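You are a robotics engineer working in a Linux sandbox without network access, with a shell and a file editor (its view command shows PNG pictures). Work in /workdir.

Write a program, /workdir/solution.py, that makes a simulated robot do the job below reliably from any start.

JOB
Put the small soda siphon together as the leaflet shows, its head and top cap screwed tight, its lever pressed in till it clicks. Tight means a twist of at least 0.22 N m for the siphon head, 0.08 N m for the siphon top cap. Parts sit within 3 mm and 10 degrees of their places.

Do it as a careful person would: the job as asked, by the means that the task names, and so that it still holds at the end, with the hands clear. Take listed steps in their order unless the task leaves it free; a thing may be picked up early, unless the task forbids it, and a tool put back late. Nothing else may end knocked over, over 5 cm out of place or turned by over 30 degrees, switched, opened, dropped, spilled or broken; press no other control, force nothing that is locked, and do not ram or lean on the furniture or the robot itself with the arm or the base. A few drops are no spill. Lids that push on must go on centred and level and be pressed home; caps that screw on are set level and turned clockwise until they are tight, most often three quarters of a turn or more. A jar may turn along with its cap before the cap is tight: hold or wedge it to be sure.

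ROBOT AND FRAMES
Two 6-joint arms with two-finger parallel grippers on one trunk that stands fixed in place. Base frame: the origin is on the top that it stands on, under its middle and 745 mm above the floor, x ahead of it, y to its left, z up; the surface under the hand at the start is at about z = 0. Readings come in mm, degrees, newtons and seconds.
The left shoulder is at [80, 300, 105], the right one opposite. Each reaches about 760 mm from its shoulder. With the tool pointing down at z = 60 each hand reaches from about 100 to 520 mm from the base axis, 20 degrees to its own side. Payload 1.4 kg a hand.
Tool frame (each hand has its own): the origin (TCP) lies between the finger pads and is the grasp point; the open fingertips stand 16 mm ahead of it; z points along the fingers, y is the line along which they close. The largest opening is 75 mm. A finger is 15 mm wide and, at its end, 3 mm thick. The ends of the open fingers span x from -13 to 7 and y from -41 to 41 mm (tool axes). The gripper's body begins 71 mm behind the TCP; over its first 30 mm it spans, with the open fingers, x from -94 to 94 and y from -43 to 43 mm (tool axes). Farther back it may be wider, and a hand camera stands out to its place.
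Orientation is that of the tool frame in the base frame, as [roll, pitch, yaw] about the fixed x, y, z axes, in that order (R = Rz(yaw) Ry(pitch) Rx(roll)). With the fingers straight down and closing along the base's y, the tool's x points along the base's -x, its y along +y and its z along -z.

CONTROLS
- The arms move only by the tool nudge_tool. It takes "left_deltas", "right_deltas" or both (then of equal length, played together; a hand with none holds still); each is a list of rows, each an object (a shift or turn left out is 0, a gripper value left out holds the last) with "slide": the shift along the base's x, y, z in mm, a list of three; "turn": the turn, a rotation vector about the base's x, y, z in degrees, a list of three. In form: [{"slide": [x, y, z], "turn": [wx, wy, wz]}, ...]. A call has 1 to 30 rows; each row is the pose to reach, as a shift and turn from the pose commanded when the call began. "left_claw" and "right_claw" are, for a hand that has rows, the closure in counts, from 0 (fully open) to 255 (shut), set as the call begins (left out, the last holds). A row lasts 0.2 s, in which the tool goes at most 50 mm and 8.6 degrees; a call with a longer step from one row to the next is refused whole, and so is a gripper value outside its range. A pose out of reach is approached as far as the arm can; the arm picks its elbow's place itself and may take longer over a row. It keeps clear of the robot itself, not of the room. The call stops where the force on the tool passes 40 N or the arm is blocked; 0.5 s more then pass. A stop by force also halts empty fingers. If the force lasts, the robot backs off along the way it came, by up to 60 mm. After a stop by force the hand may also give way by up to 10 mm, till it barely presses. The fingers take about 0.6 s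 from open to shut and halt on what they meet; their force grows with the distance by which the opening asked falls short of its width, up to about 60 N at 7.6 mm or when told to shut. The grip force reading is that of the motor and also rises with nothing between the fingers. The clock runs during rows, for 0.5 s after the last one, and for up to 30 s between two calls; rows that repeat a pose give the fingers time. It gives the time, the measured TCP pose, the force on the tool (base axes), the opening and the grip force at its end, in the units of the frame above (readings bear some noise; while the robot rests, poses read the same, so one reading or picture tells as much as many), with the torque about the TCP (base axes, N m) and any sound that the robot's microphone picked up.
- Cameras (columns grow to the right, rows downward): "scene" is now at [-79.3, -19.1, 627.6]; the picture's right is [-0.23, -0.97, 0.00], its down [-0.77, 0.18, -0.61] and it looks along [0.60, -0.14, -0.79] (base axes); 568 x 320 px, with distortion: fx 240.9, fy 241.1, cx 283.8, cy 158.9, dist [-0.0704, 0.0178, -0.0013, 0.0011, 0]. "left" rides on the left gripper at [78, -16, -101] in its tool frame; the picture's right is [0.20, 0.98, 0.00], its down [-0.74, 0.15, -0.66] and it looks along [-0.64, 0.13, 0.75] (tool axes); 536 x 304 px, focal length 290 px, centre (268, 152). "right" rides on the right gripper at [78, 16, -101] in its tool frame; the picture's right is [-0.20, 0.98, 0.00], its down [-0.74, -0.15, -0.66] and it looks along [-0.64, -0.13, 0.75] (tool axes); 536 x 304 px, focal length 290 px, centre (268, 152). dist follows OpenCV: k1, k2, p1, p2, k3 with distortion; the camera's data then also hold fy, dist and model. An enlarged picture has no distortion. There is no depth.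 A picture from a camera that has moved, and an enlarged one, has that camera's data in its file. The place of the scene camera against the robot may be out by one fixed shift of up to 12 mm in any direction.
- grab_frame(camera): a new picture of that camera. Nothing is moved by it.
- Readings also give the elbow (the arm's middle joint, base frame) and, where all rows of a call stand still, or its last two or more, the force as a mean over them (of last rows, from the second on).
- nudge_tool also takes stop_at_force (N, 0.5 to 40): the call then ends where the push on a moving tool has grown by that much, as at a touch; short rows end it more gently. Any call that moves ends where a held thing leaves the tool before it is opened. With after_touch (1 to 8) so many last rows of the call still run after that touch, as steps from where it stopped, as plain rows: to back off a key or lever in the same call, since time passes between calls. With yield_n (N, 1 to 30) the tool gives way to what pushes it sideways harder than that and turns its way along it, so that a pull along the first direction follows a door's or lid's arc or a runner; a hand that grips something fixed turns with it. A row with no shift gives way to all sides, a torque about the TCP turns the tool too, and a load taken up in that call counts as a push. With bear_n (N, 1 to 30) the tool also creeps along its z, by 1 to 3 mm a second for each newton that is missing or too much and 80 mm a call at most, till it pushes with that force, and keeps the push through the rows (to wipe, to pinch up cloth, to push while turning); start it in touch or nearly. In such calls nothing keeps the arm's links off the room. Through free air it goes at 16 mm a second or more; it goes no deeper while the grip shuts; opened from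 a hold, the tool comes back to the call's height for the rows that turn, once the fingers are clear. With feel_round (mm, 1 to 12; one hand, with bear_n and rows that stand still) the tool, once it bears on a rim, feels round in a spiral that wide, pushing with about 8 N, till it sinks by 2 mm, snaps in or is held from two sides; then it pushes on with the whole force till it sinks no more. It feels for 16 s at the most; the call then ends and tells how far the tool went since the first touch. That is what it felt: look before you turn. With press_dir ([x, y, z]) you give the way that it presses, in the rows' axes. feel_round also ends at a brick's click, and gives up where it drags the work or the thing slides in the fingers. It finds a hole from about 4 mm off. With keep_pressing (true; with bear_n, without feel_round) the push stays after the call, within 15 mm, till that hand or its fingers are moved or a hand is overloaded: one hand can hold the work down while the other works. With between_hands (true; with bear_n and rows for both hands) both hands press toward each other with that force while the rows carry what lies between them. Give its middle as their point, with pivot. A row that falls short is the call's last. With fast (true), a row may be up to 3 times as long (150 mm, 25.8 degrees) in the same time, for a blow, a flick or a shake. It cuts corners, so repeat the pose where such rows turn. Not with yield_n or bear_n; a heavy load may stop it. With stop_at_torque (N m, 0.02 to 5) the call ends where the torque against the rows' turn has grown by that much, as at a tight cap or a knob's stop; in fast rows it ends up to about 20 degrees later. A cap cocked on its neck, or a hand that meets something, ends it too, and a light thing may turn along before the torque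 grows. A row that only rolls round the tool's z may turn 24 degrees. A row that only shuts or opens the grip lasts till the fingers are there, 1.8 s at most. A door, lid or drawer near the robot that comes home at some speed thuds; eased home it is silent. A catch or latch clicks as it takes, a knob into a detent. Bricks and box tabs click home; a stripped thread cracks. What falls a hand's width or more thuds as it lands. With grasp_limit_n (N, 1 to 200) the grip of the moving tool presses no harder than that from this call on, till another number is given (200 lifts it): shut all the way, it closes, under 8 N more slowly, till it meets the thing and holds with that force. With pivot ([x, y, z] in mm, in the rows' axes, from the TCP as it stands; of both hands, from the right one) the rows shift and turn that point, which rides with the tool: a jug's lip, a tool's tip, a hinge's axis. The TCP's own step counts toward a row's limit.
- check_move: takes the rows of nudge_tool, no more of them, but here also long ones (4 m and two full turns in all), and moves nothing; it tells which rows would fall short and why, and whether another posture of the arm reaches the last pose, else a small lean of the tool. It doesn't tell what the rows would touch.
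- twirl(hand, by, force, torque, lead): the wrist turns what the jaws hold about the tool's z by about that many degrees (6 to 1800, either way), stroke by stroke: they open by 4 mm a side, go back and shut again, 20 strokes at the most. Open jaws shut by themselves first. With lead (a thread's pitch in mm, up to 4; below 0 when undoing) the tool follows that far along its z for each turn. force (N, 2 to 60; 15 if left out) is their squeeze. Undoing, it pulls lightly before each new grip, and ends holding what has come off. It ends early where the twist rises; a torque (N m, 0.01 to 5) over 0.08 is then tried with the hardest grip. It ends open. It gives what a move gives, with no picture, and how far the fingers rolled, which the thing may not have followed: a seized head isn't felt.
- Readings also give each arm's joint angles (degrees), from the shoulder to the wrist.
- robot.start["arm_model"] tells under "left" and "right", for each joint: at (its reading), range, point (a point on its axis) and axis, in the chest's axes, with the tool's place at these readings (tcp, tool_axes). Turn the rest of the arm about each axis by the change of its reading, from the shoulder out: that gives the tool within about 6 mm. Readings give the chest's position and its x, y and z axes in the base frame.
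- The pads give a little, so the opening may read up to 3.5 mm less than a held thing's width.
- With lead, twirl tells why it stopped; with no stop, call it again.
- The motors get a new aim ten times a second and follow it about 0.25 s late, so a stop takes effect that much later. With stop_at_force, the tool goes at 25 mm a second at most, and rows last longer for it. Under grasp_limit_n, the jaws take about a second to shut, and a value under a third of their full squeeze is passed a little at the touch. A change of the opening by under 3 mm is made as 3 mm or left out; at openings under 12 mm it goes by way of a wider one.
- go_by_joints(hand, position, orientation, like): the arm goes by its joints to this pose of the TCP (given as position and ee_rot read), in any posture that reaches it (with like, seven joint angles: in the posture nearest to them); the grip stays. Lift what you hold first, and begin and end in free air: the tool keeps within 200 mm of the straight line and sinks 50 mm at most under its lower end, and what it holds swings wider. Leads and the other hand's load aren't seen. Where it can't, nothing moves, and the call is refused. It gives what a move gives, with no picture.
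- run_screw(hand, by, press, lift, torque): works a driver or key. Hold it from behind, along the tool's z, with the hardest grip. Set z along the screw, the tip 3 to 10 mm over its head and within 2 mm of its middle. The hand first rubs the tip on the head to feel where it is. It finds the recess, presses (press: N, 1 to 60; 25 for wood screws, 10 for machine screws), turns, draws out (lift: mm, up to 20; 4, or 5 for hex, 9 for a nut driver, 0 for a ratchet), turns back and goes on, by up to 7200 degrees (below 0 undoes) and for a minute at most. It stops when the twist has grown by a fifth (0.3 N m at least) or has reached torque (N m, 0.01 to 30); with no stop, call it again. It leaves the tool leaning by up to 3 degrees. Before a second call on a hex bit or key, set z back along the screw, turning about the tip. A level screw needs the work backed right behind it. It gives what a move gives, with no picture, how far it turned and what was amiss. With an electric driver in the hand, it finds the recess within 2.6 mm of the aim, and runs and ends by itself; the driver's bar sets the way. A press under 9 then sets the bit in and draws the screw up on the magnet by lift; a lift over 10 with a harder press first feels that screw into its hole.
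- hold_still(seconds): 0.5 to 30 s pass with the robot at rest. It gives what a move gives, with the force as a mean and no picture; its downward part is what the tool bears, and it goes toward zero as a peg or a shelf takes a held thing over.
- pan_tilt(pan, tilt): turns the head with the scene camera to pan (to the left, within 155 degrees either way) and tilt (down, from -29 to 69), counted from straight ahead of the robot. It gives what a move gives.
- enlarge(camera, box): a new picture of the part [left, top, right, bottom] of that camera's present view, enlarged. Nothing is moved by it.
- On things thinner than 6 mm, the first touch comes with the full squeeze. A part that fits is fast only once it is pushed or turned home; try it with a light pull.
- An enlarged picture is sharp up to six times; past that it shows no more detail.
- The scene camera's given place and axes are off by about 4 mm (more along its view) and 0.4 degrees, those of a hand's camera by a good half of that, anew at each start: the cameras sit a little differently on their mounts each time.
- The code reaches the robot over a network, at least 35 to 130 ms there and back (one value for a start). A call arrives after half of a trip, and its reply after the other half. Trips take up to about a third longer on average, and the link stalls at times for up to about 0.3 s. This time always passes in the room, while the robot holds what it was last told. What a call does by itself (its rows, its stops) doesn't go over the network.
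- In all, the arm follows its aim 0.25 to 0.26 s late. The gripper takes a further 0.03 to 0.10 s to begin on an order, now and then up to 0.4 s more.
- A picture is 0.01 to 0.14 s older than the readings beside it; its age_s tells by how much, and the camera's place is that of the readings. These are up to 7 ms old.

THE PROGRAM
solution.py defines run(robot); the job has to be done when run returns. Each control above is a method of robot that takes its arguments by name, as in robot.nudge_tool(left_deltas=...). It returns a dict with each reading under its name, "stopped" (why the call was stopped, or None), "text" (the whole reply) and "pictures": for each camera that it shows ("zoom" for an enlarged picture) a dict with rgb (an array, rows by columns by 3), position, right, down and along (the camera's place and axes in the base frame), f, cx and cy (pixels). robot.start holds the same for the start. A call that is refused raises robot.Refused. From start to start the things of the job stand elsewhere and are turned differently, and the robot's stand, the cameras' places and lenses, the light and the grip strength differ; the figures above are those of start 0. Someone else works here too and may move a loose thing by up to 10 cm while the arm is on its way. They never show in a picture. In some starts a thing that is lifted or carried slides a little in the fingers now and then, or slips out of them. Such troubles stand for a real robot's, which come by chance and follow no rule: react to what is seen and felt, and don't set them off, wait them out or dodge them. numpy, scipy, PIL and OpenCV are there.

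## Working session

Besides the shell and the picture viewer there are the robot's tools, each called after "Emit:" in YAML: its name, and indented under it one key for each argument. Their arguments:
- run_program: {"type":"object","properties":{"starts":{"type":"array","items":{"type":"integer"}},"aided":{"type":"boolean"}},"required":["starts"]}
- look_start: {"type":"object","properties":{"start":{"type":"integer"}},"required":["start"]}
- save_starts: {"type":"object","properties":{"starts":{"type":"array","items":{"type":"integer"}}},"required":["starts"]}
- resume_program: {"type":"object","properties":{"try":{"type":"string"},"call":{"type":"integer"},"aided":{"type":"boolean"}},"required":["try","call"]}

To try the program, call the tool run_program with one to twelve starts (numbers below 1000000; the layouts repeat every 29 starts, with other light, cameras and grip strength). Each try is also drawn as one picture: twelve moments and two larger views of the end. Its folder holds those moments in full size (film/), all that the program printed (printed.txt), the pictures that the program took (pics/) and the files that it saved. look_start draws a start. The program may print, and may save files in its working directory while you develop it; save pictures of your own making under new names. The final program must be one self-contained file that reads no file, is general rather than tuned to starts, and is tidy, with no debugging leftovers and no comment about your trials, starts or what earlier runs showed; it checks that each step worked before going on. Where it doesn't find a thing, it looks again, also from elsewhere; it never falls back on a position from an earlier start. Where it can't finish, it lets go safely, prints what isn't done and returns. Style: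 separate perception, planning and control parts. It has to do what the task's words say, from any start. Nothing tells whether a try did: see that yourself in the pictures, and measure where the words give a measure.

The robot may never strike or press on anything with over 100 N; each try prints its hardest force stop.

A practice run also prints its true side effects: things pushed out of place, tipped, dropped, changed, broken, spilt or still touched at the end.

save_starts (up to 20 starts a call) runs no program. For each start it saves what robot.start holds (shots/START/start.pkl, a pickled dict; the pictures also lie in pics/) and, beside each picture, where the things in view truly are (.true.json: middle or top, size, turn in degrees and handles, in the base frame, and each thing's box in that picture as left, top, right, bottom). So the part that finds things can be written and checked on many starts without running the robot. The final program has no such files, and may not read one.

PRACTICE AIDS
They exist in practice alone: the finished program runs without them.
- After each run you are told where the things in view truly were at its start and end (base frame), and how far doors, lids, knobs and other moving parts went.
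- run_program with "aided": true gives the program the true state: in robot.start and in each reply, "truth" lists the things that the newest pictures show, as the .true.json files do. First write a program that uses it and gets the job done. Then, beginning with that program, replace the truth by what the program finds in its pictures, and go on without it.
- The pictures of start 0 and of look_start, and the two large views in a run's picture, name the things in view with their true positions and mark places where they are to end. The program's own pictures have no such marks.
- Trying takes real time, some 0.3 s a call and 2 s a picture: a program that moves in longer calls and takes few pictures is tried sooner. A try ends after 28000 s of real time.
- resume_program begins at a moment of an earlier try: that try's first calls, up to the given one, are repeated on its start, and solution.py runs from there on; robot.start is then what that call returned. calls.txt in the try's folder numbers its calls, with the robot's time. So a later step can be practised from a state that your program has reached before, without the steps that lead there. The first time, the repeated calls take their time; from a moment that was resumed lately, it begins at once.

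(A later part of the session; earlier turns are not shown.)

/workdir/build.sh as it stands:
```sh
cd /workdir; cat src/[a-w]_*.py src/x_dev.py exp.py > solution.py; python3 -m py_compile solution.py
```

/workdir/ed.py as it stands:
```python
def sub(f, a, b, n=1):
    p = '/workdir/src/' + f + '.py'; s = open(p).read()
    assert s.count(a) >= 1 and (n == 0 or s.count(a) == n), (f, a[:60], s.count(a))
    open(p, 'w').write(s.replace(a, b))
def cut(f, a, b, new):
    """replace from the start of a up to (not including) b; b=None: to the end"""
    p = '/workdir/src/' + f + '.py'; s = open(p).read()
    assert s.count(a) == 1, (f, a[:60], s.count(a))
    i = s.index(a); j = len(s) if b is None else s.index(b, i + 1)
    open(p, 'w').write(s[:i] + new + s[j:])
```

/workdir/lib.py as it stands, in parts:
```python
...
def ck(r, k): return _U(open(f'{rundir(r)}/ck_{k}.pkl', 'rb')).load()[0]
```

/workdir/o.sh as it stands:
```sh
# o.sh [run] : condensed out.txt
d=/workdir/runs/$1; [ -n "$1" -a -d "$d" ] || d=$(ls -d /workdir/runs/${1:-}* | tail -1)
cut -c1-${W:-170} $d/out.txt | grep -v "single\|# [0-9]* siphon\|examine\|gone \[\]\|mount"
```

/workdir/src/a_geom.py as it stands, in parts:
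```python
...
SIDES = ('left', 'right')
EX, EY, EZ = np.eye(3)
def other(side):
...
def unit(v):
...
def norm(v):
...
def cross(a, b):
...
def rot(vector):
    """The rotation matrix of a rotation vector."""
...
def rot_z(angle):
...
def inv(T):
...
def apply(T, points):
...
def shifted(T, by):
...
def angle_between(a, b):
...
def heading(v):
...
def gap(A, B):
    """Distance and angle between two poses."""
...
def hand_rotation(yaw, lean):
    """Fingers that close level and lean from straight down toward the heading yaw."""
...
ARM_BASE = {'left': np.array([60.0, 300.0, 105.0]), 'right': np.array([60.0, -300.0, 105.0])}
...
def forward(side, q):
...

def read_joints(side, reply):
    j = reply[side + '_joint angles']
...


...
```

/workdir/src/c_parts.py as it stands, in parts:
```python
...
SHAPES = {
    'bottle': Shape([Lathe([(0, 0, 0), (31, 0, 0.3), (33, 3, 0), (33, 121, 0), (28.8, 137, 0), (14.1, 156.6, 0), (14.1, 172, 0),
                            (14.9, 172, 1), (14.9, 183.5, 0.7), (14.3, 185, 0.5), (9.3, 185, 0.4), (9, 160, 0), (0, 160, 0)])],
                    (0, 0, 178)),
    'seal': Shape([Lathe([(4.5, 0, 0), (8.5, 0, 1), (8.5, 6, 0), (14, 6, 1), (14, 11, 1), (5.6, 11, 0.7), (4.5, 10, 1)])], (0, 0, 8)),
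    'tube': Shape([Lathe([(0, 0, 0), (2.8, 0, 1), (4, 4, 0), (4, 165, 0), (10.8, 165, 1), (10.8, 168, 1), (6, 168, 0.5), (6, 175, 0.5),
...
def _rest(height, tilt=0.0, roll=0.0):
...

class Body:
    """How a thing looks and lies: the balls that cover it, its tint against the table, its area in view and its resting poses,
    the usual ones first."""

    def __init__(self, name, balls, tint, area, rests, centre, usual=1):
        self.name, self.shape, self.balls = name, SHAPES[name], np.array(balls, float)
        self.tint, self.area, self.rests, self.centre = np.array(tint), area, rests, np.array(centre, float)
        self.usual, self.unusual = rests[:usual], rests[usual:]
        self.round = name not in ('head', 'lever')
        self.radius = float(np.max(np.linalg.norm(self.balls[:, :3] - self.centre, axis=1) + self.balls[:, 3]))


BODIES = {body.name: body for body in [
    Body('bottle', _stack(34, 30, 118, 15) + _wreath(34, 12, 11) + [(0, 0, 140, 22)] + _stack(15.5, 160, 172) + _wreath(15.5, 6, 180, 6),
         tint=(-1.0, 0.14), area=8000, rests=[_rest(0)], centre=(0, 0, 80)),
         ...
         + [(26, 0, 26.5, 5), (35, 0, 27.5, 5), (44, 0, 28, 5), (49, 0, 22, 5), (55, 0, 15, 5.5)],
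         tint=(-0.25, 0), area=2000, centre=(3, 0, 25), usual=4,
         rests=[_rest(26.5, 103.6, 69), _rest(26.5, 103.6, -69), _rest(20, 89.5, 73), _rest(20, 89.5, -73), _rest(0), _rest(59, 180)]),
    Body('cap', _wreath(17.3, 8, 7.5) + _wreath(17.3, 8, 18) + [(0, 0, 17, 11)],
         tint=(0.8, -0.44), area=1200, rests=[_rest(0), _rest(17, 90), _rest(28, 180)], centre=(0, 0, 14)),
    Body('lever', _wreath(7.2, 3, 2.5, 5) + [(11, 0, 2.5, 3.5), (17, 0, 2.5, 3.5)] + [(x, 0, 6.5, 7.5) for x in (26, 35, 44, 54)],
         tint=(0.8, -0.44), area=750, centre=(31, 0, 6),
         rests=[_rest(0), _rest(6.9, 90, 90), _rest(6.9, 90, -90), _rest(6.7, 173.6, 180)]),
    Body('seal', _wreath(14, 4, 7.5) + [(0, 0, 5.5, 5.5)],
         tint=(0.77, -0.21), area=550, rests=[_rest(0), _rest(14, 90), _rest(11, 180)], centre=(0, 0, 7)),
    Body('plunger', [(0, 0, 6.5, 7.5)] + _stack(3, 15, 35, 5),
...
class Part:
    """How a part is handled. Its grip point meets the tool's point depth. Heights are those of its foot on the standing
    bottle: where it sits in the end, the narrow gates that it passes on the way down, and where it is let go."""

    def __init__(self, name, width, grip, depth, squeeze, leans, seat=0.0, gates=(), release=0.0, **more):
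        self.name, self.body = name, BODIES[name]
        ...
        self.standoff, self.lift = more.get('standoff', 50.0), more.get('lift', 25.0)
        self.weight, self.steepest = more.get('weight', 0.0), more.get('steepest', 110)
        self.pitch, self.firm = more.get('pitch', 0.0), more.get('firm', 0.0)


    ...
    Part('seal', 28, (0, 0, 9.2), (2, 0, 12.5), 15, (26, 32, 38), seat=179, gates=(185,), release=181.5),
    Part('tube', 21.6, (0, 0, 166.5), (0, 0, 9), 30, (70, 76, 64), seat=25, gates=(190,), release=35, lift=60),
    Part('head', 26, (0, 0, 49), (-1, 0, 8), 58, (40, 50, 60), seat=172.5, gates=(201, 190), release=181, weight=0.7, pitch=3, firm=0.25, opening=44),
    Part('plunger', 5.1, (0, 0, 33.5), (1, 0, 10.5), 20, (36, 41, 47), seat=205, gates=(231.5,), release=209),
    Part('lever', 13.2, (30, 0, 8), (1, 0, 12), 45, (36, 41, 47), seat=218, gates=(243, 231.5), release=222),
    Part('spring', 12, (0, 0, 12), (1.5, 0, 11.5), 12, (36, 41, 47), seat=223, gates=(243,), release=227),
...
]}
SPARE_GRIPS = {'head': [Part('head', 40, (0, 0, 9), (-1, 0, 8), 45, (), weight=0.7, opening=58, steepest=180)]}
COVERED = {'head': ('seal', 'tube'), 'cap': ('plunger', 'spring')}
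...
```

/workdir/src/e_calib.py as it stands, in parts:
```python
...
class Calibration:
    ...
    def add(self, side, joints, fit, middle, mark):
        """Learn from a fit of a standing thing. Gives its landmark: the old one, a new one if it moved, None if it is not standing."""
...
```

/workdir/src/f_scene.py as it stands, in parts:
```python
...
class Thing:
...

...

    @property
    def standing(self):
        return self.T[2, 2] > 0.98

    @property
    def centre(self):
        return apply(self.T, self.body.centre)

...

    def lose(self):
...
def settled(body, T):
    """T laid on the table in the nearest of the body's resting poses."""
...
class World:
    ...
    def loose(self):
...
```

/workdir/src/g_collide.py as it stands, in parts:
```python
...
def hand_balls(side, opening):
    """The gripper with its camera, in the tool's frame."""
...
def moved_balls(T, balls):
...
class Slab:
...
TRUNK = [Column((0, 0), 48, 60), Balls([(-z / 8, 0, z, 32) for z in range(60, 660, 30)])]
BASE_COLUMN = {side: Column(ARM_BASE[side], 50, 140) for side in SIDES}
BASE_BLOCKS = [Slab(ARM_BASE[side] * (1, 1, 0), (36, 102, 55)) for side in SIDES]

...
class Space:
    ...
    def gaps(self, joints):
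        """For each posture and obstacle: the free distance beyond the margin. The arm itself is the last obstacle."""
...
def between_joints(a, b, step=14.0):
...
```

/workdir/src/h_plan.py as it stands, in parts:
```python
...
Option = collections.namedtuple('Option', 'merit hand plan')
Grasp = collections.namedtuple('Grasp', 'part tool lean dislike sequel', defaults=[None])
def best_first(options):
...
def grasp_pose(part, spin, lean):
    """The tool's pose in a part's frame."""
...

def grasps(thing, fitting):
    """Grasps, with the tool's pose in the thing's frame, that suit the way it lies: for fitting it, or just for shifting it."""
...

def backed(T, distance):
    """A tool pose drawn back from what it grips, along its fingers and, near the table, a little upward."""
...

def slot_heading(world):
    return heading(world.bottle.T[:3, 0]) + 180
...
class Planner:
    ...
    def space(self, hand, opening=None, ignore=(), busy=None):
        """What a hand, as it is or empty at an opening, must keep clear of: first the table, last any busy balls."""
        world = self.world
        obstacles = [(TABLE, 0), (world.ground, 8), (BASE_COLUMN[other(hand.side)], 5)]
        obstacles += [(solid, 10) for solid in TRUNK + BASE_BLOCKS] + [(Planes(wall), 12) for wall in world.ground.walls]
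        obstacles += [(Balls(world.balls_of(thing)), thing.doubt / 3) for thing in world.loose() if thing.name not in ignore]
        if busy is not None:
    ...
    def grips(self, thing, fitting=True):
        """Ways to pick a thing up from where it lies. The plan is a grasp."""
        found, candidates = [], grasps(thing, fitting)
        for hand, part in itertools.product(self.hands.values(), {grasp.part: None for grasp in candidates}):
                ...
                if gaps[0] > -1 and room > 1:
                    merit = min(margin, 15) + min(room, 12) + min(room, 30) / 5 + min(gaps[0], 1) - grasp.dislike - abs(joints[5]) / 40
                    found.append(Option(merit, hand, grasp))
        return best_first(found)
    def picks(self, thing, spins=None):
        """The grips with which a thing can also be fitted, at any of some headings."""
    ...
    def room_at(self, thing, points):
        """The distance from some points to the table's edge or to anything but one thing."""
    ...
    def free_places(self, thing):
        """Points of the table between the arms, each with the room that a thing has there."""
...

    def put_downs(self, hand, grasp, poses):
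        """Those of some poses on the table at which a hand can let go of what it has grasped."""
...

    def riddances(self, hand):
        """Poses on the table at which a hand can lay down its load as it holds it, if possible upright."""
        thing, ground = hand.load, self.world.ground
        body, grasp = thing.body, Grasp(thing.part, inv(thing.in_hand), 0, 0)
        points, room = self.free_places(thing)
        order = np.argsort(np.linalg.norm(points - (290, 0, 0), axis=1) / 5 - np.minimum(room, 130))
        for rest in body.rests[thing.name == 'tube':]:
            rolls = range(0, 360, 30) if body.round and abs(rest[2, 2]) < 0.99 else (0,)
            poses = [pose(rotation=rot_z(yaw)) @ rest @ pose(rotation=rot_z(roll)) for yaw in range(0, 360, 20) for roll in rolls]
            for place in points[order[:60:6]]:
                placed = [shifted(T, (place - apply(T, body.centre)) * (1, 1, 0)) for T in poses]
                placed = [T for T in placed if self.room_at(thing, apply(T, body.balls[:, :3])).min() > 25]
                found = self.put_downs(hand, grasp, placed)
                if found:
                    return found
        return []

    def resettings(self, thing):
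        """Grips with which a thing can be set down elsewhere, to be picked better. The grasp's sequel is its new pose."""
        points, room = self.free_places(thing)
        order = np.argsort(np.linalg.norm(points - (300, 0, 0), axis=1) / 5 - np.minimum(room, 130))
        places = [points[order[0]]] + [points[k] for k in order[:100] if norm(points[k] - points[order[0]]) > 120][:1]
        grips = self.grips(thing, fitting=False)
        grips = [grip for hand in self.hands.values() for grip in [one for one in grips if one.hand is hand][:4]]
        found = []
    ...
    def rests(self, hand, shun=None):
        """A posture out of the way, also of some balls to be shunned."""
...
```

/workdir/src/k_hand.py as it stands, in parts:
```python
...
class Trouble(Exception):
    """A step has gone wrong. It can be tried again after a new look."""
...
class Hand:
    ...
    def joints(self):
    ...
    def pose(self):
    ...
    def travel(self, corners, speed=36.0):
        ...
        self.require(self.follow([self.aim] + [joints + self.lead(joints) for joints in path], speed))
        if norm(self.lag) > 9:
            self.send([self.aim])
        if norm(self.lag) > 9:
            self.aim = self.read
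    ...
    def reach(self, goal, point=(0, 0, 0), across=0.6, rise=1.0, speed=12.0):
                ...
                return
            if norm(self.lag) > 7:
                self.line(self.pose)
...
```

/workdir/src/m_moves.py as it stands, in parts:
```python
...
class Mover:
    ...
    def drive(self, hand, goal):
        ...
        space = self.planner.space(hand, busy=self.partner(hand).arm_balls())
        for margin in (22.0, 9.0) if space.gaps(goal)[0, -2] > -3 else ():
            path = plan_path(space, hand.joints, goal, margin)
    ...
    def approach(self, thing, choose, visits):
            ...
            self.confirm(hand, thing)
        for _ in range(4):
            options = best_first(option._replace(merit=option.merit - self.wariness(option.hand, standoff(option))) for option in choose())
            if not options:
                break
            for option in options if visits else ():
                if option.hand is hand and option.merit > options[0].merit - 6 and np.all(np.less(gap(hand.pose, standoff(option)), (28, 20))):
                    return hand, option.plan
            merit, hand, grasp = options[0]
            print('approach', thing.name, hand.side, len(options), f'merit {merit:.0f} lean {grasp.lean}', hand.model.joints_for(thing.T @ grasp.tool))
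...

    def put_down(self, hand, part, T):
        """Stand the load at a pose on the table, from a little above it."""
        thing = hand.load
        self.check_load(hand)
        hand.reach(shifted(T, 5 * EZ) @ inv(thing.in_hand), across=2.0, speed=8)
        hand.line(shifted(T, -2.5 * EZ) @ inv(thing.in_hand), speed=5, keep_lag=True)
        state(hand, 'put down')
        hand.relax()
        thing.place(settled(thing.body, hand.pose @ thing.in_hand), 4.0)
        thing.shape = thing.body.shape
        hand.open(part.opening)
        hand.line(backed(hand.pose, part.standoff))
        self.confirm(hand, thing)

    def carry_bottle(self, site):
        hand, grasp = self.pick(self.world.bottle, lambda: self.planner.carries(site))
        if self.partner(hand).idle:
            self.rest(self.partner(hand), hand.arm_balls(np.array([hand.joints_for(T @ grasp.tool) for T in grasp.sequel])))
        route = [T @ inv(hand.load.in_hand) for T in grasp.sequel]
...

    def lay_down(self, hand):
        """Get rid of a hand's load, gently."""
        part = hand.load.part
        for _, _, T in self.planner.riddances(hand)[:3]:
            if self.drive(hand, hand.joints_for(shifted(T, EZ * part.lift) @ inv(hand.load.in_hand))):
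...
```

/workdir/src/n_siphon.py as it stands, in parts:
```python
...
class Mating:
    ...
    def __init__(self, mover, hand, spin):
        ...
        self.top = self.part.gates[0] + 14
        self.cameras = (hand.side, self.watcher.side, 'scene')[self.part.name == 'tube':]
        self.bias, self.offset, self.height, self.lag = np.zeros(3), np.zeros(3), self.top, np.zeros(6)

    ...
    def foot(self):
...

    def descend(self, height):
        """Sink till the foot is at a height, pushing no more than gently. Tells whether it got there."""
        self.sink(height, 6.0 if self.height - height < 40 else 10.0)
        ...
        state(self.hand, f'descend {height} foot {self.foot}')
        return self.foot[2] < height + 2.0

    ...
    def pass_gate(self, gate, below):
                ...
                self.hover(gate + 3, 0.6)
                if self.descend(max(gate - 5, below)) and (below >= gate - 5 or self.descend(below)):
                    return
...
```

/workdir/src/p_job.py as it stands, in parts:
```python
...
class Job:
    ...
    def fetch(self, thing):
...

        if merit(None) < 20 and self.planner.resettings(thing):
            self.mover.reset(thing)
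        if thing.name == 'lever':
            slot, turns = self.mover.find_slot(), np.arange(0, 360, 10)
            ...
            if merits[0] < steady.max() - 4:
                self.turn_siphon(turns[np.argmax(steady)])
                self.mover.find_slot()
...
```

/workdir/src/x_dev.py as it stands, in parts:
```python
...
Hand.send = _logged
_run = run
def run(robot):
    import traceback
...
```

```bash
cd /workdir && cat > e1.py <<'E'
from ed import *
# ---- parts
cut('c_parts','class Body:','BODIES = {','''class Body:
    """How a thing looks and lies: the balls that cover it, its tint against the table, its area in view and its resting poses.
    The first of these are the usual ones; from the awkward last ones it cannot be picked up for fitting."""

    def __init__(self, name, balls, tint, area, rests, centre, usual=1, awkward=0):
        self.name, self.shape, self.balls = name, SHAPES[name], np.array(balls, float)
        self.tint, self.area, self.rests, self.centre = np.array(tint), area, rests, np.array(centre, float)
        self.usual, self.unusual = rests[:usual], rests[usual:]
        self.handy = self.unusual if name == 'tube' else rests[:len(rests) - awkward]
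        self.round = name not in ('head', 'lever')
        self.radius = float(np.max(np.linalg.norm(self.balls[:, :3] - self.centre, axis=1) + self.balls[:, 3]))


''')
sub('c_parts',"centre=(3, 0, 25), usual=4,","centre=(3, 0, 25), usual=4, awkward=1,")
sub('c_parts',"_rest(28, 180)], centre=(0, 0, 14)),","_rest(28, 180)], centre=(0, 0, 14), awkward=1),")
sub('c_parts',"area=750, centre=(31, 0, 6),","area=750, centre=(31, 0, 6), awkward=3,")
sub('c_parts',"_rest(11, 180)], centre=(0, 0, 7)),","_rest(11, 180)], centre=(0, 0, 7), awkward=2),")
sub('c_parts','''    bottle: where it sits in the end, the narrow gates that it passes on the way down, and where it is let go."""''',
'''    bottle: where it sits in the end, the narrow gates that it passes on the way down, and where it is let go.
    The fingers may point so steeply against its axis, and close along a line with so much of its x, y and z."""''')
sub('c_parts',"""        self.weight, self.steepest = more.get('weight', 0.0), more.get('steepest', 110)
        self.pitch, self.firm = more.get('pitch', 0.0), more.get('firm', 0.0)
""","""        self.steepest, self.slant = more.get('steepest', 110), more.get('slant', (1, 1, 0.05))
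        self.weight, self.leeway = more.get('weight', 0.0), more.get('leeway', 2.0)
        self.pitch, self.firm = more.get('pitch', 0.0), more.get('firm', 0.0)
""")
sub('c_parts',"release=35, lift=60),","release=35, lift=60, leeway=12),")
sub('c_parts',"gates=(243, 231.5), release=222),","gates=(243, 231.5), release=222, slant=(0.05, 1, 0.05)),")
cut('c_parts',"SPARE_GRIPS = ","COVERED","""SPARE_GRIPS = [
    Part('seal', 28, (0, 0, 6), (2, 0, 12.5), 15, opening=40, steepest=180),
    Part('head', 40, (0, 0, 9), (-1, 0, 8), 45, opening=58, steepest=180, weight=0.7),
    Part('plunger', 14, (0, 0, 7), (1, 0, 11), 20, opening=26),
    Part('lever', 14, (0, 0, 3.5), (1, 0, 13), 30, opening=25, slant=(0.3, 1, 0.15)),
    Part('lever', 12.5, (45, 0, 6), (1, 0, 12), 45, opening=26, steepest=180, slant=(0.05, 1, 1)),
    Part('spring', 12, (0, 0, 9), (1.5, 0, 11.5), 12, opening=23),
    Part('cap', 34, (0, 0, 10), (-1, 0, 9), 20, opening=46, steepest=180),
]
""")
sub('c_parts',"def __init__(self, name, width, grip, depth, squeeze, leans, seat","def __init__(self, name, width, grip, depth, squeeze, leans=(), seat")
# ---- planning
sub('g_collide',"BASE_BLOCKS = [Slab(ARM_BASE[side] * (1, 1, 0), (36, 102, 55)) for side in SIDES]","BASE_BLOCK = {side: Slab(ARM_BASE[side] * (1, 1, 0), (36, 102, 55)) for side in SIDES}")
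sub('h_plan',"""(BASE_COLUMN[other(hand.side)], 5)]
        obstacles += [(solid, 10) for solid in TRUNK + BASE_BLOCKS] +""","""(BASE_COLUMN[other(hand.side)], 5)]
        obstacles += [(BASE_BLOCK[hand.side], 5), (BASE_BLOCK[other(hand.side)], 18)]
        obstacles += [(solid, 10) for solid in TRUNK] +""")
cut('h_plan','def grasps(thing, fitting):','def backed','''def fitting_grasps(thing):
    """Grasps by which a thing can be taken as it lies, and fitted. At a negative lean the hand's camera cannot watch that."""
    part, up = thing.part, thing.T[2, :3]
    if part.name == 'lever':
        spins = [(0, 0), (180, 0)]
    elif thing.standing:
        spins = [(spin - heading(thing.T[:3, 0]), 0) for spin in range(0, 360, 15)]
    else:
        spins = [(heading(up) + side + roll, abs(roll) / 3) for side in (0, 180) for roll in (0, 10, -10, 20, -20)]
    if thing.standing:
        leans = [(lean, 1.5 * k) for k, lean in enumerate(part.leans)]
    else:
        leans = [(lean, abs(lean - 65) / 10) for lean in range(min(part.leans), 110, 8)]
    leans += [(-lean, dislike + (6 if part.name in ('bottle', 'tube') else 25)) for lean, dislike in leans]
    found = [Grasp(part, grasp_pose(part, spin, lean), lean, dislike + more) for spin, more in spins for lean, dislike in leans]
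    return [grasp for grasp in found if up @ grasp.tool[:3, 2] < -0.2]


def shifting_grasps(thing):
    """Grasps, spare ones too, by which a thing can at least be moved."""
    inward = thing.T[:3, :3].T
    along = inward[0 if thing.name == 'lever' else 2]
    rolls = (0,) if thing.name == 'lever' or abs(along[2]) > 0.98 else (0, 10, -10, 20, -20)
    ways, found = [thing.part] + [way for way in SPARE_GRIPS if way.name == thing.name], []
    for way, yaw, roll in itertools.product(ways, range(0, 360, 15), rolls):
        turn = inward @ rot(along * roll) @ rot_z(heading(along) + yaw)
        for lean in range(-72, 73, 8) if np.all(np.abs(turn[:, 1]) <= np.add(way.slant, 1e-6)) else ():
            R = turn @ hand_rotation(0, lean)
            if angle_between(R[:, 2], -EZ) <= way.steepest:
                found.append(Grasp(way, pose(way.grip - R @ way.depth, R), lean, abs(roll) / 3 + 2 * (way is not thing.part)))
    return found


''')
sub('h_plan',"found, candidates = [], grasps(thing, fitting)","found, candidates = [], (fitting_grasps if fitting else shifting_grasps)(thing)")
sub('h_plan',"""                    merit = min(margin, 15) + min(room, 12) + min(room, 30) / 5 + min(gaps[0], 1) - grasp.dislike - abs(joints[5]) / 40
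                    found.append(Option(merit, hand, grasp))""","""                    merit = min(margin, 15) + min(room, 12) + min(room, 30) / 5 + min(gaps[0], 1) - abs(joints[5]) / 40
                    found.append(Option(merit - grasp.dislike - overreach(hand.side, joints) / 15, hand, grasp))""")
sub('a_geom','def read_joints','''def overreach(side, q):
    """How far the TCP is beyond the range within which the joints carry the arm with ease."""
    return max(0.0, norm((forward(side, q)[:3, 3] - ARM_BASE[side])[:2]) - 560)


def read_joints''')
cut('h_plan','    def riddances','    def resettings','''    def riddances(self, hand):
        """Poses at which a hand can let go of its load: handy ones on the table, or else ones from which it topples into these."""
        thing = hand.load
        body, grasp = thing.body, Grasp(thing.part, inv(thing.in_hand), 0, 0)
        points, room = self.free_places(thing)
        order = np.argsort(np.linalg.norm(points - (290, 0, 0), axis=1) / 5 - np.minimum(room, 130))
        for tilt, rest in itertools.product(range(0, 100, 10), body.handy):
            rolls = range(0, 360, 30) if body.round and abs(rest[2, 2]) < 0.99 else (0,)
            poses = [tipped(hand, rest @ pose(rotation=rot_z(roll)), tilt) for roll in rolls]
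            poses = [pose(rotation=rot_z(yaw)) @ T for T in poses if T is not None for yaw in range(0, 360, 20)]
            for place in points[order[:60:6]]:
                placed = [shifted(T, (place - apply(T, body.centre)) * (1, 1, 0)) for T in poses]
                placed = [T for T in placed if self.room_at(thing, apply(T, body.balls[:, :3])).min() > 25]
                found = self.put_downs(hand, grasp, placed)
                if found:
                    return found
        return []

    def turnovers(self, thing):
        """Grips with which a thing can be turned over, the farther the better."""
        return best_first(option._replace(merit=option.merit - angle_between(option.plan.tool[:3, 2], -EZ) / 2 - (option.plan.lean < 0) * 3)
                          for option in self.grips(thing, fitting=False))

''')
sub('h_plan','def slot_heading','''def tipped(hand, rest, tilt):
    """A resting pose of a hand's load, tilted to make the fingers steeper, and just clear of the table; or None if it hangs high."""
    if not tilt:
        return rest
    thing = hand.load
    T = pose(rotation=rot(tilt * unit(cross((rest @ inv(thing.in_hand))[:3, 2], -EZ)))) @ rest
    load, tool = moved_balls(T, thing.body.balls), moved_balls(T @ inv(thing.in_hand), hand_balls(hand.side, thing.part.opening))
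    low, lowest = np.min(load[:, 2] - load[:, 3]), np.min(tool[:, 2] - tool[:, 3])
    return shifted(T, EZ * (4 - min(low, lowest))) if low - lowest < 22 else None


def slot_heading''')
# ---- hands
sub('k_hand','''    @property
    def strain(self):''','''    @property
    def hindrance(self):
        """How much of the lag is more than friction accounts for."""
        return norm(self.lag) - 7 - overreach(self.side, self.aim) / 20

    @property
    def strain(self):''')
sub('k_hand',"""        if norm(self.lag) > 9:
            self.send([self.aim])
        if norm(self.lag) > 9:""","""        if self.hindrance > 2:
            self.send([self.aim])
        if self.hindrance > 2:""")
sub('k_hand',"            if norm(self.lag) > 7:","            if self.hindrance > 0:")
sub('m_moves',"""        for margin in (22.0, 9.0) if space.gaps(goal)[0, -2] > -3 else ():""","""        gaps = space.gaps(goal)[0]
        for margin in (22.0, 9.0) if gaps[-2] > -3 and gaps.min() > -9 else ():""")
cut('m_moves','    def put_down','    def carry_bottle','''    def put_down(self, hand, part, T):
        """Set the load down at a pose on the table, from a little above it. If that is no resting pose, it has to be found anew."""
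        thing = hand.load
        self.check_load(hand)
        hand.reach(shifted(T, 5 * EZ) @ inv(thing.in_hand), across=2.0, speed=8)
        hand.line(shifted(T, -2.5 * EZ) @ inv(thing.in_hand), speed=5, keep_lag=True)
        state(hand, 'put down')
        hand.relax()
        thing.place(settled(thing.body, hand.pose @ thing.in_hand), 4.0)
        thing.shape = thing.body.shape
        hand.open(part.opening)
        hand.line(backed(hand.pose, part.standoff))
        if gap(T, settled(thing.body, T))[1] > 5:
            thing.lose()
        else:
            self.confirm(hand, thing)

''')
sub('m_moves','''    def lay_down(self, hand):
        """Get rid of a hand's load, gently."""
        part = hand.load.part
''','''    def turn_over(self, thing):
        hand, grasp = self.pick(thing, lambda: self.planner.turnovers(thing))
        self.lay_down(hand, grasp.part)

    def lay_down(self, hand, part=None):
        """Get rid of a hand's load, gently."""
        part = part or hand.load.part
''')
# ---- mating
sub('n_siphon',"""        self.cameras = (hand.side, self.watcher.side, 'scene')[self.part.name == 'tube':]
""","""        steep = unit(apply(inv(self.thing.in_hand), self.eyes.mounts[hand.side][:3, 3]))[2] > 0.8
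        self.cameras = (self.watcher.side, 'scene') if steep else (hand.side, self.watcher.side, 'scene')
""")
sub('n_siphon','''    def descend(self, height):
        """Sink till the foot is at a height, pushing no more than gently. Tells whether it got there."""''','''    def descend(self, height, leeway=2.0):
        """Sink till the foot is at a height, pushing no more than gently. Tells whether it got about there."""''')
sub('n_siphon',"return self.foot[2] < height + 2.0","return self.foot[2] < height + leeway")
sub('n_siphon',"or self.descend(below)):","or self.descend(below, self.part.leeway)):")
sub('p_job',"""        if merit(None) < 20 and self.planner.resettings(thing):
            self.mover.reset(thing)
""","""        for _ in range(4):
            if merit(None) < 20 and self.planner.resettings(thing):
                self.mover.reset(thing)
            if self.planner.picks(thing):
                break
            self.mover.turn_over(thing)
            self.need(thing)
""")
E
python3 e1.py && cat > t1.py <<'E'
from lib import *
import time
m=ck('053_start7',7); P=m.planner; th=m.world.things['lever']; th.T[:2,3]=48.5,-169.8; th.doubt=1
for o in P.grips(th,False)[:10]: print(o.merit,o.hand.side,o.plan.part.grip,o.plan.lean)
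t=time.time(); R=P.resettings(th); print(len(R), time.time()-t)
for hand in m.hands.values():
  for g in shifting_grasps(th):
    T=th.T@g.tool; q=[hand.model.joints_for(x) for x in [T, backed(T, 25), backed(T, 50), shifted(T, EZ * 25)]]
    if min(map(joint_margin,q))>3:
        G=P.space(hand,g.part.opening,('lever',)).gaps(np.array(q)).min(0)
        if G.min()>-8: print(hand.side,g.part.grip,g.lean,round(heading(T[:3,1])),G.round())
print([t.name for t in m.world.loose()])
E
python3 t1.py
```

```text
24.58050936935858 right [0.  0.  3.5] -8
24.088294726501026 right [0.  0.  3.5] -16
21.22191412796058 right [0.  0.  3.5] -16
17.13926789368244 right [0.  0.  3.5] -8
13 0.5541691780090332
left [0.  0.  3.5] 48 -49 [ -2.  15.  39.  52.  -7.  58.  70. 200.  27. 269. 170.  56. 217.]
left [0.  0.  3.5] 48 -34 [ -2.   5.  44.  54.  -3.  45.  47. 238.  41. 275. 171.  95. 221.]
right [0.  0.  3.5] -32 116 [ -2.  74. 294.   3. 227.  75.  95. 154.  -4. 264. 172.  52.  53.]
right [0.  0.  3.5] -16 116 [ -0.  34. 292.  -0. 237.  75.  92. 130.   7. 311. 218.  78.  44.]
right [0.  0.  3.5] -8 116 [  0.   9. 294.  -1. 246.  75.  86. 111.  38. 339. 244.  89.  39.]
right [0.  0.  3.5] -16 131 [ -0.  45. 266.   8. 213.  59.  79. 135.  10. 307. 211.  74.  46.]
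right [0.  0.  3.5] -8 131 [  0.  14. 277.   4. 230.  61.  66. 114.  42. 337. 240.  85.  43.]
right [0.  0.  3.5] -32 146 [ -2.  34. 213.  10. 159.  31.  54. 170.  18. 259. 159.  66.  38.]
right [0.  0.  3.5] -24 146 [ -1.  28. 226.  10. 175.  32.  54. 162.  21. 284. 184.  75.  34.]
right [0.  0.  3.5] -16 146 [ -0.  20. 244.  10. 195.  34.  52. 141.  33. 311. 212.  82.  32.]
right [0.  0.  3.5] -8 146 [  0.  14. 262.  10. 218.  39.  45. 117.  56. 340. 242.  91.  25.]
['bottle', 'stand', 'cap', 'lever', 'spring']
```

```bash
cd /workdir && cat > e1.py <<'E'
from ed import *
sub('n_siphon',"""if steep else (hand.side, self.watcher.side, 'scene')""","""if steep or self.part.name == 'tube' else (hand.side, self.watcher.side, 'scene')""")
sub('c_parts',"Part('lever', 14, (0, 0, 3.5)","Part('lever', 14, (0, 0, 4)")
sub('x_dev',"_run = run\n","""DROP = []
_travel = Hand.travel
def _dropping(self, corners, speed=36.0):
    if self.load is not None and self.load.name in DROP:
        DROP.remove(self.load.name)
        path = np.vstack([between_joints(a, b, 8.0)[1:] for a, b in zip(corners, corners[1:])])
        rng = np.random.default_rng(int(abs(path.sum()) * 10)); k = int(len(path) * rng.uniform(0.1, 1.0))
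        self.follow([self.aim] + list(path[:max(2, k)]), speed); claw = self.claw
        print('DROPPING', self.load.name, (self.pose @ self.load.in_hand)[:3, 3])
        self.set_claw(max(0, round(255 * (1 - (self.opening + 12) / 75)))); self.send([self.aim] * 2); self.set_claw(claw); self.send([self.aim] * 3)
        raise Trouble('dropped on purpose: ' + self.load.name)
    return _travel(self, corners, speed)
Hand.travel = _dropping
_run = run
""")
E
python3 e1.py && echo "RESUME=('053_start7',7)" > exp.py && sh build.sh
```

```text
(no output)
```

Emit:
resume_program:
  try: "053_start7"
  call: 343

```text
start 7: the program ran to its end; ended at 1016 s after 376 calls; force stops 0; side effects: none; picture: runs/058_start7/film.png
truly, at the start (base frame, mm): small siphon bottle middle [246.0, 1.0, 93.0], turned -82.0 degrees; neck seal middle [450.0, 348.0, 6.0], turned 110.0 degrees; dip tube middle [382.0, 203.0, 100.0], turned -102.0 degrees; valve plunger middle [185.0, 119.0, 19.0], turned 19.0 degrees; valve spring middle [224.0, -98.0, 8.0], turned -52.0 degrees; siphon head middle [240.0, 308.0, 13.0], turned 0.0 degrees; siphon lever middle [33.0, -181.0, 7.0], turned -145.0 degrees; siphon top cap middle [282.0, 130.0, 14.0], turned 159.0 degrees; tube stand middle [382.0, 203.0, 25.0], turned -102.0 degrees; siphon leaflet middle [655.0, 146.0, 133.0], turned -136.0 degrees; bicarbonate box middle [95.0, -477.0, 85.0], turned -145.0 degrees
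truly, at the end (base frame, mm): small siphon bottle middle [242.0, 0.0, 93.0], turned -172.0 degrees; valve plunger middle [242.0, 1.0, 224.0], turned -21.0 degrees; valve spring middle [243.0, 0.0, 231.0], turned -79.0 degrees; siphon head middle [231.0, 16.0, 202.0], turned -55.0 degrees; siphon lever middle [258.0, -21.0, 225.0], turned -53.0 degrees; siphon top cap middle [242.0, 0.0, 238.0], turned 137.0 degrees
The siphon is put together.
```

```bash
cd /workdir && W=150 sh o.sh | grep -v "hover\|stroke" | head -50
```

```text
===== STEP 7 put the lever in place: call 344 clock 480.7 real 0 cpu 0
approach lever right 12 merit 86 lean -8 [ 81.63 -11.76 140.86  54.8   -4.86  25.94]
  # 1 sight lever 0.80 n103 [  50.89 -162.93   -2.41] axis [ 0.97 -1.12]
  # 2 sight lever 0.81 n133 [  50.64 -162.67   -1.39] axis [0.19 0.95]
at grasp t491.5 right p [  52.82 -161.05   16.28] lag [1.51 0.86 0.41] E [-0.57 -0.15 -1.04 -0.03] F [0.9 0.3 0.4] M [-0.03 -0.01  0.03] w 25.2 0.0 No
lifted t495.2 right p [  51.72 -162.18   38.94] lag [ 0.05 -0.42 -1.76] E [ 0.44  0.11  1.93 -0.01] F [-0.2  0.3 -1.8] M [ 0.03  0.01 -0.01] w 12.5 27
  # 3 inspect lever 0.83 n124 [  50.44 -163.83   22.6 ] axis [0.86 0.98]
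   in hand change [-0.13  1.02 -0.07] [-1.17 -0.07 -0.63]
  # 4 inspect lever 0.79 n126 [ 262.6  -174.29   26.31] axis [-0.62  0.39]
   in hand change [-0.11 -0.32  0.19] [-0.14  0.1   0.3 ]
put down t506.0 right p [ 261.72 -172.64   14.72] lag [0.71 1.39 1.57] E [ 0.51 -0.17 -1.77  0.02] F [3.3 2.6 1.8] M [-0.01  0.12  0.12] w 12.5 27.2 N
  # 5 sight lever 0.76 n109 [ 263.3  -174.1    -0.44] axis [-3.29  1.4 ]
lever merits [ 38.  35.  32. -99. -99.  40.  43.  45.  46.  46.  46.  46.  45.  43.  39. -99. -99. -99. -99. -99. -99. -99. -99. -99. -99. -99. -99. -
  # 6 sight bottle 0.72 n219 [239.16   0.38  -1.14] axis [0.32 0.17]
  # 7 sight bottle 0.73 n286 [243.19   0.71  -0.91] axis [-0.37 -0.24]
  # 8 sight bottle 0.79 n241 [241.91  -1.08  -0.5 ] axis [ 0.04 -0.03]
   spin [(125.1, 30, 0.54, 0.16), (-174.9, -7, 0.24, 0.29), (-153.0, -12, 0.17, 0.31), (30.2, -13, 0.19, 0.46)]
  # 11 sight lever 0.70 n205 [ 261.97 -177.33    0.37] axis [-1.01  0.04]
approach lever left 3 merit 46 lean 36 [-68.22  40.73  77.14  24.96  -7.41 -10.12]
  # 12 sight lever 0.74 n223 [ 264.09 -175.92    1.8 ] axis [-0.48  0.51]
  # 13 sight lever 0.69 n305 [ 261.32 -176.52    0.44] axis [-0.2   0.57]
at grasp t562.5 left p [ 275.02 -194.6    17.68] lag [-0.91  0.49  2.68] E [ 0.32 -0.4  -0.89 -0.01] F [-4.7 10.6 -0.2] M [-0.09 -0.11 -0.05] w 35.1 0
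lifted t566.2 left p [ 274.59 -193.85   35.55] lag [-0.86  1.33 -6.39] E [-0.49  0.85  1.53  0.  ] F [-0.3  0.1 -1. ] M [-0.02 -0.01 -0.01] w 13.0 38.
  # 14 inspect lever 0.64 n229 [ 261.63 -175.     18.76] axis [-0.18  0.04]
   in hand change [-0.04 -0.74 -0.22] [-1.01 -0.18 -0.56]
  # 15 inspect lever 0.67 n222 [239.84  -3.62 258.25] axis [-0.21  0.62]
   in hand change [-0.03 -0.15  0.03] [-0.44  0.17  0.83]
  # 16 sight bottle 0.63 n67 [239.22  -5.32  -2.98] axis [1.25 0.15]
  # 17 sight bottle 0.71 n127 [240.18  -1.    -0.37] axis [ 0.36 -0.06]
   compare [-0.18  1.56  0.81] [ 0.11  0.26 -0.04] [0.67 0.62]
  foot [ -1.86   0.19 249.63] bias [-0.16  1.53  0.69]
   compare [-0.57 -0.06 -0.25] [ 0.04 -0.01  0.06] [0.67 0.69]
  foot [  0.35   0.14 245.44] bias [-0.7   1.49  0.42]
descend 238 foot [  0.7    0.49 237.8 ] t589.0 left p [255.49 -20.94 254.51] lag [-0.04  0.17 -1.45] E [-0.09 -0.14  0.42 -0.05] F [ 1.3 -2.   2. ] M 
descend 235.5 foot [  0.47   0.83 235.41] t590.0 left p [255.24 -20.61 252.12] lag [-0.42  0.41 -1.34] E [-0.05 -0.19  0.33 -0.04] F [ 0.6 -1.4  2.1] 
   compare [-0.39 -0.17  0.24] [-0.48  0.38 -0.32] [0.63 0.75]
  foot [  0.52   0.07 234.04] bias [-1.17  1.29  0.76]
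descend 226.5 foot [  0.73  -0.78 231.43] t599.0 left p [255.64 -21.73 248.39] lag [-0.58 -0.82  7.13] E [ 0.78 -0.97 -2.02 -0.01] F [ 4.2 -4.   8.9] 
descend 226.5 foot [  1.24  -0.6  231.29] t603.9 left p [256.14 -21.53 248.29] lag [ 0.06 -0.61  6.96] E [ 0.67 -0.87 -1.94  0.01] F [ 0.8 -1.5  5.8] 
descend 226.5 foot [  0.53  -0.66 231.39] t611.0 left p [255.39 -21.62 248.39] lag [-0.14 -0.21  6.92] E [ 0.73 -0.99 -1.98  0.03] F [ 2.6 -4.   8.2] 
   compare [ 0.48  0.29 -0.22] [-0.02  0.04  0.08] [0.65 0.76]
  foot [  0.47   0.46 234.75] bias [-0.66  1.6   0.53]
descend 226.5 foot [  0.65  -0.56 231.09] t620.4 left p [255.04 -21.91 248.2 ] lag [ 0.17 -0.02  6.74] E [ 0.86 -1.26 -1.88  0.04] F [ 1.6 -0.8  3.4] 
descend 226.5 foot [  0.67  -0.52 231.05] t625.2 left p [255.05 -21.84 248.19] lag [ 0.14 -0.12  6.84] E [ 0.82 -1.21 -1.9   0.05] F [ 1.1 -0.5  3.2] 
descend 226.5 foot [  0.43  -0.37 231.15] t630.1 left p [254.8  -21.7  248.29] lag [0.74 0.37 7.19] E [ 0.85 -1.31 -2.    0.05] F [ 0.8 -0.2  3.5] M [
   compare [ 0.51  0.08 -0.01] [-0.11  0.06 -0.34] [0.62 0.74]
  foot [  0.33   0.3  234.68] bias [-0.28  1.6   0.55]
descend 226.5 foot [ -0.62  -0.02 226.26] t643.4 left p [253.58 -21.71 242.88] lag [ 0.51  0.79 -0.57] E [ 0.03 -0.16  0.17  0.03] F [ 1.8 -2.2  1.8] 
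descend 222 foot [ -0.46   0.09 221.42] t644.6 left p [253.71 -21.58 238.08] lag [ 0.24  0.66 -0.86] E [-0.12 -0.04  0.21  0.03] F [ 2.4 -0.3  0.8] M 
press 6 foot [ -1.44   0.3  219.02] t646.7 left p [252.84 -21.37 235.6 ] lag [-0.19  1.08  0.72] E [ 0.42 -0.44 -6.42 -0.  ] F [1.7 0.2 6.9] M [-0.03 
```

```bash
cd /workdir && echo "DROP=['seal','tube','head','plunger','lever','spring','cap']" > exp.py && sh build.sh
```

```text
(no output)
```

Emit:
run_program:
  starts: [0,2,17,18]

```text
start 0: the program ran to its end; ended at 1137 s after 911 calls; force stops 0; side effects: none; picture: runs/059_start0/film.png
truly, at the start (base frame, mm): small siphon bottle middle [331.0, 57.0, 93.0], turned 171.0 degrees; neck seal middle [259.0, 216.0, 6.0], turned -167.0 degrees; dip tube middle [496.0, -14.0, 100.0], turned -170.0 degrees; valve plunger middle [358.0, -58.0, 19.0], turned -108.0 degrees; valve spring middle [438.0, -229.0, 8.0], turned 137.0 degrees; siphon head middle [396.0, -142.0, 13.0], turned -134.0 degrees; siphon lever middle [205.0, -148.0, 7.0], turned -41.0 degrees; siphon top cap middle [224.0, -15.0, 14.0], turned 165.0 degrees; tube stand middle [496.0, -14.0, 25.0], turned -170.0 degrees; siphon leaflet middle [755.0, -280.0, 133.0], turned -178.0 degrees
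truly, at the end (base frame, mm): small siphon bottle middle [326.0, 51.0, 93.0], turned -165.0 degrees; valve plunger middle [326.0, 51.0, 224.0], turned -4.0 degrees; valve spring middle [327.0, 50.0, 231.0], turned -179.0 degrees; siphon head middle [324.0, 32.0, 202.0], turned 82.0 degrees; siphon lever middle [331.0, 77.0, 225.0], turned 80.0 degrees; siphon top cap middle [560.0, -407.0, 17.0], turned 144.0 degrees
Trouble: dropped on purpose: seal
Trouble: dropped on purpose: tube
Trouble: dropped on purpose: head
Trouble: dropped on purpose: plunger
Trouble: dropped on purpose: lever
Trouble: dropped on purpose: spring
Trouble: dropped on purpose: cap
Trouble: there is no way to grip the cap
Trouble: there is no way to grip the cap
Trouble: there is no way to grip the cap
Trouble: there is no way to grip the cap
Trouble: there is no way to grip the cap
Not done: put the cap in place; screw the cap tight; take the hands clear

start 2: the program ran to its end; ended at 93 s after 90 calls; force stops 0; side effects: none; picture: runs/059_start2/film.png
truly, at the start (base frame, mm): small siphon bottle middle [200.0, 26.0, 93.0], turned -77.0 degrees; neck seal middle [355.0, 370.0, 6.0], turned 173.0 degrees; dip tube middle [390.0, 261.0, 100.0], turned -54.0 degrees; valve plunger middle [315.0, -205.0, 19.0], turned 25.0 degrees; siphon head middle [233.0, 130.0, 13.0], turned 17.0 degrees; siphon lever middle [455.0, -92.0, 7.0], turned 84.0 degrees; siphon top cap middle [484.0, -216.0, 14.0], turned 53.0 degrees; tube stand middle [390.0, 261.0, 25.0], turned -54.0 degrees; bicarbonate box middle [655.0, -470.0, 85.0], turned -100.0 degrees; siphon leaflet middle [595.0, 448.0, 133.0], turned -93.0 degrees
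truly, at the end (base frame, mm): small siphon bottle middle [200.0, 26.0, 93.0], turned -77.0 degrees; neck seal middle [488.0, 422.0, 12.0], turned 121.0 degrees; dip tube middle [390.0, 261.0, 100.0], turned -54.0 degrees; valve plunger middle [315.0, -205.0, 19.0], turned 25.0 degrees; siphon head middle [233.0, 130.0, 13.0], turned 17.0 degrees; siphon lever middle [455.0, -92.0, 7.0], turned 84.0 degrees; siphon top cap middle [484.0, -216.0, 14.0], turned 53.0 degrees
Trouble: dropped on purpose: seal
Trouble: there is no way to grip the seal
Trouble: there is no way to grip the seal
Trouble: there is no way to grip the seal
Trouble: there is no way to grip the seal
Trouble: there is no way to grip the seal
Not done: put the seal in place; put the tube in place; put the head in place; screw the head tight; put the p

start 17: the program ran to its end; ended at 288 s after 233 calls; force stops 1, the hardest at 40 N; side effects: none; picture: runs/059_start17/film.png
truly, at the start (base frame, mm): small siphon bottle middle [227.0, -68.0, 93.0], turned 108.0 degrees; neck seal middle [145.0, 149.0, 6.0], turned 93.0 degrees; dip tube middle [511.0, 276.0, 100.0], turned -117.0 degrees; valve plunger middle [442.0, 171.0, 19.0], turned -73.0 degrees; valve spring middle [417.0, 216.0, 8.0], turned -77.0 degrees; siphon head middle [427.0, 51.0, 13.0], turned -64.0 degrees; siphon lever middle [304.0, -175.0, 7.0], turned 153.0 degrees; siphon top cap middle [69.0, -141.0, 14.0], turned -30.0 degrees; tube stand middle [509.0, 277.0, 25.0], turned -117.0 degrees; bicarbonate box middle [202.0, -442.0, 85.0], turned -145.0 degrees; siphon leaflet middle [772.0, 198.0, 133.0], turned -142.0 degrees
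truly, at the end (base frame, mm): small siphon bottle middle [227.0, -68.0, 93.0], turned 108.0 degrees; dip tube middle [511.0, 276.0, 100.0], turned -117.0 degrees; valve plunger middle [442.0, 171.0, 19.0], turned -73.0 degrees; siphon head middle [427.0, 51.0, 13.0], turned -64.0 degrees; siphon lever middle [304.0, -175.0, 7.0], turned 153.0 degrees; siphon top cap middle [69.0, -141.0, 14.0], turned -30.0 degrees; bicarbonate box middle [202.0, -442.0, 85.0], turned -146.0 degrees
Trouble: the seal is not where it was
Trouble: dropped on purpose: seal
Trouble: the right hand fell short of its goal
Trouble: the right hand fell short of its goal
Trouble: there is no way to grip the seal
  STOPPED 231 stopped in row 10 (right hand): the force on the tool passed its limit at 40 N (the readings are
Trouble: the right hand was stopped: stopped in row 10 (right hand): the force on the tool passed its limit at
Not done: put the seal in place; put the tube in place; put the head in place; screw the head tight; put the p

start 18: the program ran to its end; ended at 265 s after 234 calls; force stops 0; side effects: none; picture: runs/059_start18/film.png
truly, at the start (base frame, mm): small siphon bottle middle [465.0, 88.0, 93.0], turned 34.0 degrees; neck seal middle [588.0, 380.0, 6.0], turned -28.0 degrees; dip tube middle [398.0, 282.0, 100.0], turned -166.0 degrees; valve plunger middle [284.0, 205.0, 19.0], turned 76.0 degrees; siphon head middle [483.0, 372.0, 13.0], turned -150.0 degrees; siphon lever middle [335.0, -14.0, 7.0], turned 155.0 degrees; siphon top cap middle [211.0, -63.0, 14.0], turned -5.0 degrees; tube stand middle [398.0, 282.0, 25.0], turned -166.0 degrees; bicarbonate box middle [237.0, -407.0, 85.0], turned -145.0 degrees; siphon leaflet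 middle [792.0, 239.0, 133.0], turned -136.0 degrees
truly, at the end (base frame, mm): small siphon bottle middle [400.0, 62.0, 93.0], turned 32.0 degrees; neck seal middle [400.0, 61.0, 185.0], turned 149.0 degrees; dip tube middle [315.0, 162.0, 8.0], turned -131.0 degrees; valve plunger middle [284.0, 205.0, 19.0], turned 76.0 degrees; siphon head middle [483.0, 372.0, 13.0], turned -150.0 degrees; siphon lever middle [335.0, -14.0, 7.0], turned 155.0 degrees; siphon top cap middle [211.0, -63.0, 14.0], turned -5.0 degrees; bicarbonate box middle [237.0, -407.0, 85.0], turned -145.0 degrees
  STOPPED 41 stopped in row 10 (right hand): the held thing left the tool; the commanded pose is now the measu
Trouble: the right hand was stopped: stopped in row 10 (right hand): the held thing left the tool; the command
Trouble: the seal is not where it was
Trouble: dropped on purpose: seal
Trouble: dropped on purpose: tube
Trouble: there is no way to grip the tube
Trouble: there is no way to grip the tube
Trouble: there is no way to grip the tube
Trouble: there is no way to grip the tube
Trouble: there is no way to grip the tube
Not done: put the tube in place; put the head in place; screw the head tight; put the plunger in place; put th
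```

```bash
cd /workdir && grep -h "DROPPING\|^Trouble\|approach\|examine.*c[01]\.[5-9]\|examine.*c1" runs/059_start0/out.txt | awk '/DROPPING/{p=1} p' | cut -c1-140 | head -70
```

```text
DROPPING seal [294.36 160.96 128.42]
Trouble: dropped on purpose: seal
  # 22 examine seal c1.00 0.88 n76 [275.47 203.52   0.06] axis [-0.13 -0.34]
  # 23 examine seal c1.00 0.85 n221 [275.89 202.07  -1.11] axis [0.45 0.  ]
approach seal right 63 merit 44 lean 32 [69.69 44.71 67.02 34.86 11.9  22.06]
approach tube right 36 merit 46 lean 70 [ 34.7    5.72 111.51 -10.69   3.8    2.09]
DROPPING tube [449.52  19.62 153.37]
Trouble: dropped on purpose: tube
  # 55 examine tube c1.00 0.81 n140 [429.09  16.09   5.89] axis [-55.97 -12.17]
  # 59 examine tube c1.00 0.72 n88 [437.13  16.69   4.23] axis [-55.99 -11.94]
approach tube left 3 merit 19 lean 80 [-66.34  33.22  86.72  70.12  -9.98  99.95]
approach head right 27 merit 38 lean 88 [ 41.97  14.   116.12  44.15  14.9  -99.66]
DROPPING head [463.05 -49.4  178.44]
Trouble: dropped on purpose: head
  # 82 examine head c0.90 0.68 n202 [351.63  -3.58  27.31] axis [ 19.66 -51.9 ]
  # 83 examine head c0.90 0.72 n202 [353.43  -3.43  25.48] axis [ 20.33 -51.58]
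approach head right 13 merit 84 lean 40 [ 33.81  25.69  96.98  43.98 -39.77 -73.69]
approach head left 31 merit 44 lean 72 [-65.21   9.19 131.73  56.54 -29.32  57.48]
approach plunger right 40 merit 45 lean 41 [ 38.37  -0.39 131.17   4.78  -5.    -4.31]
DROPPING plunger [366.44   8.14 183.78]
Trouble: dropped on purpose: plunger
  # 123 examine plunger c1.00 0.88 n34 [399.27  32.02   6.98] axis [-47.89 -31.45]
  # 124 examine plunger c1.00 0.75 n144 [399.54  31.85   6.25] axis [-47.93 -31.39]
approach plunger left 35 merit 75 lean 0 [-33.49  44.26  67.06  70.24  -1.43 -69.  ]
approach plunger left 13 merit 44 lean 68 [-58.4   10.76 126.23  57.82 -19.91  52.54]
approach lever left 3 merit 45 lean 36 [-75.84  28.18  97.06  24.8  -20.07 -30.94]
DROPPING lever [304.   -22.51 219.78]
Trouble: dropped on purpose: lever
  # 169 examine lever c1.00 0.63 n94 [277.72 -40.02   6.68] axis [5.18 3.92]
  # 170 examine lever c1.00 0.75 n169 [279.66 -40.28  -0.06] axis [ 0.43 -0.51]
approach lever right 1 merit 35 lean 47 [ 53.67  -0.95 141.94 -10.42  11.47  12.26]
approach spring right 35 merit 46 lean 36 [  9.93   4.93 127.39   9.64  -2.94  -3.9 ]
DROPPING spring [ 453.32 -178.67   74.7 ]
Trouble: dropped on purpose: spring
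  # 204 examine spring c1.00 0.57 n94 [ 450.79 -177.78   -0.01] axis [0.04 0.27]
  # 205 examine spring c1.00 0.49 n331 [ 452.81 -178.01    0.04] axis [ 0.17 -0.11]
approach spring right 35 merit 46 lean 36 [ 17.97  11.72 119.1   11.63   1.38   2.91]
approach cap left 42 merit 46 lean 38 [-62.1    0.29 133.47   9.27  -1.92  -4.09]
DROPPING cap [324.11 -26.51 268.96]
Trouble: dropped on purpose: cap
  # 228 examine cap c1.00 0.75 n74 [ 542.19 -419.11   16.73] axis [32.34 47.29]
Trouble: there is no way to grip the cap
  # 229 examine cap c1.00 0.73 n74 [ 543.34 -419.96   17.12] axis [31.66 47.75]
Trouble: there is no way to grip the cap
  # 231 examine cap c1.00 0.78 n74 [ 544.11 -420.38   16.7 ] axis [32.55 47.14]
  # 232 examine cap c0.50 0.40 n28 [534.2  122.77  -0.1 ] axis [ 0.26 -0.12]
Trouble: there is no way to grip the cap
  # 233 examine cap c1.00 0.71 n74 [ 543.43 -420.27   17.02] axis [31.73 47.7 ]
  # 234 examine cap c0.50 0.40 n30 [534.36 122.69  -0.1 ] axis [ 0.35 -0.15]
Trouble: there is no way to grip the cap
  # 235 examine cap c1.00 0.74 n74 [ 543.53 -420.36   17.07] axis [31.8  47.66]
  # 236 examine cap c0.50 0.39 n29 [534.24 122.73  -0.1 ] axis [ 0.23 -0.09]
Trouble: there is no way to grip the cap
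```

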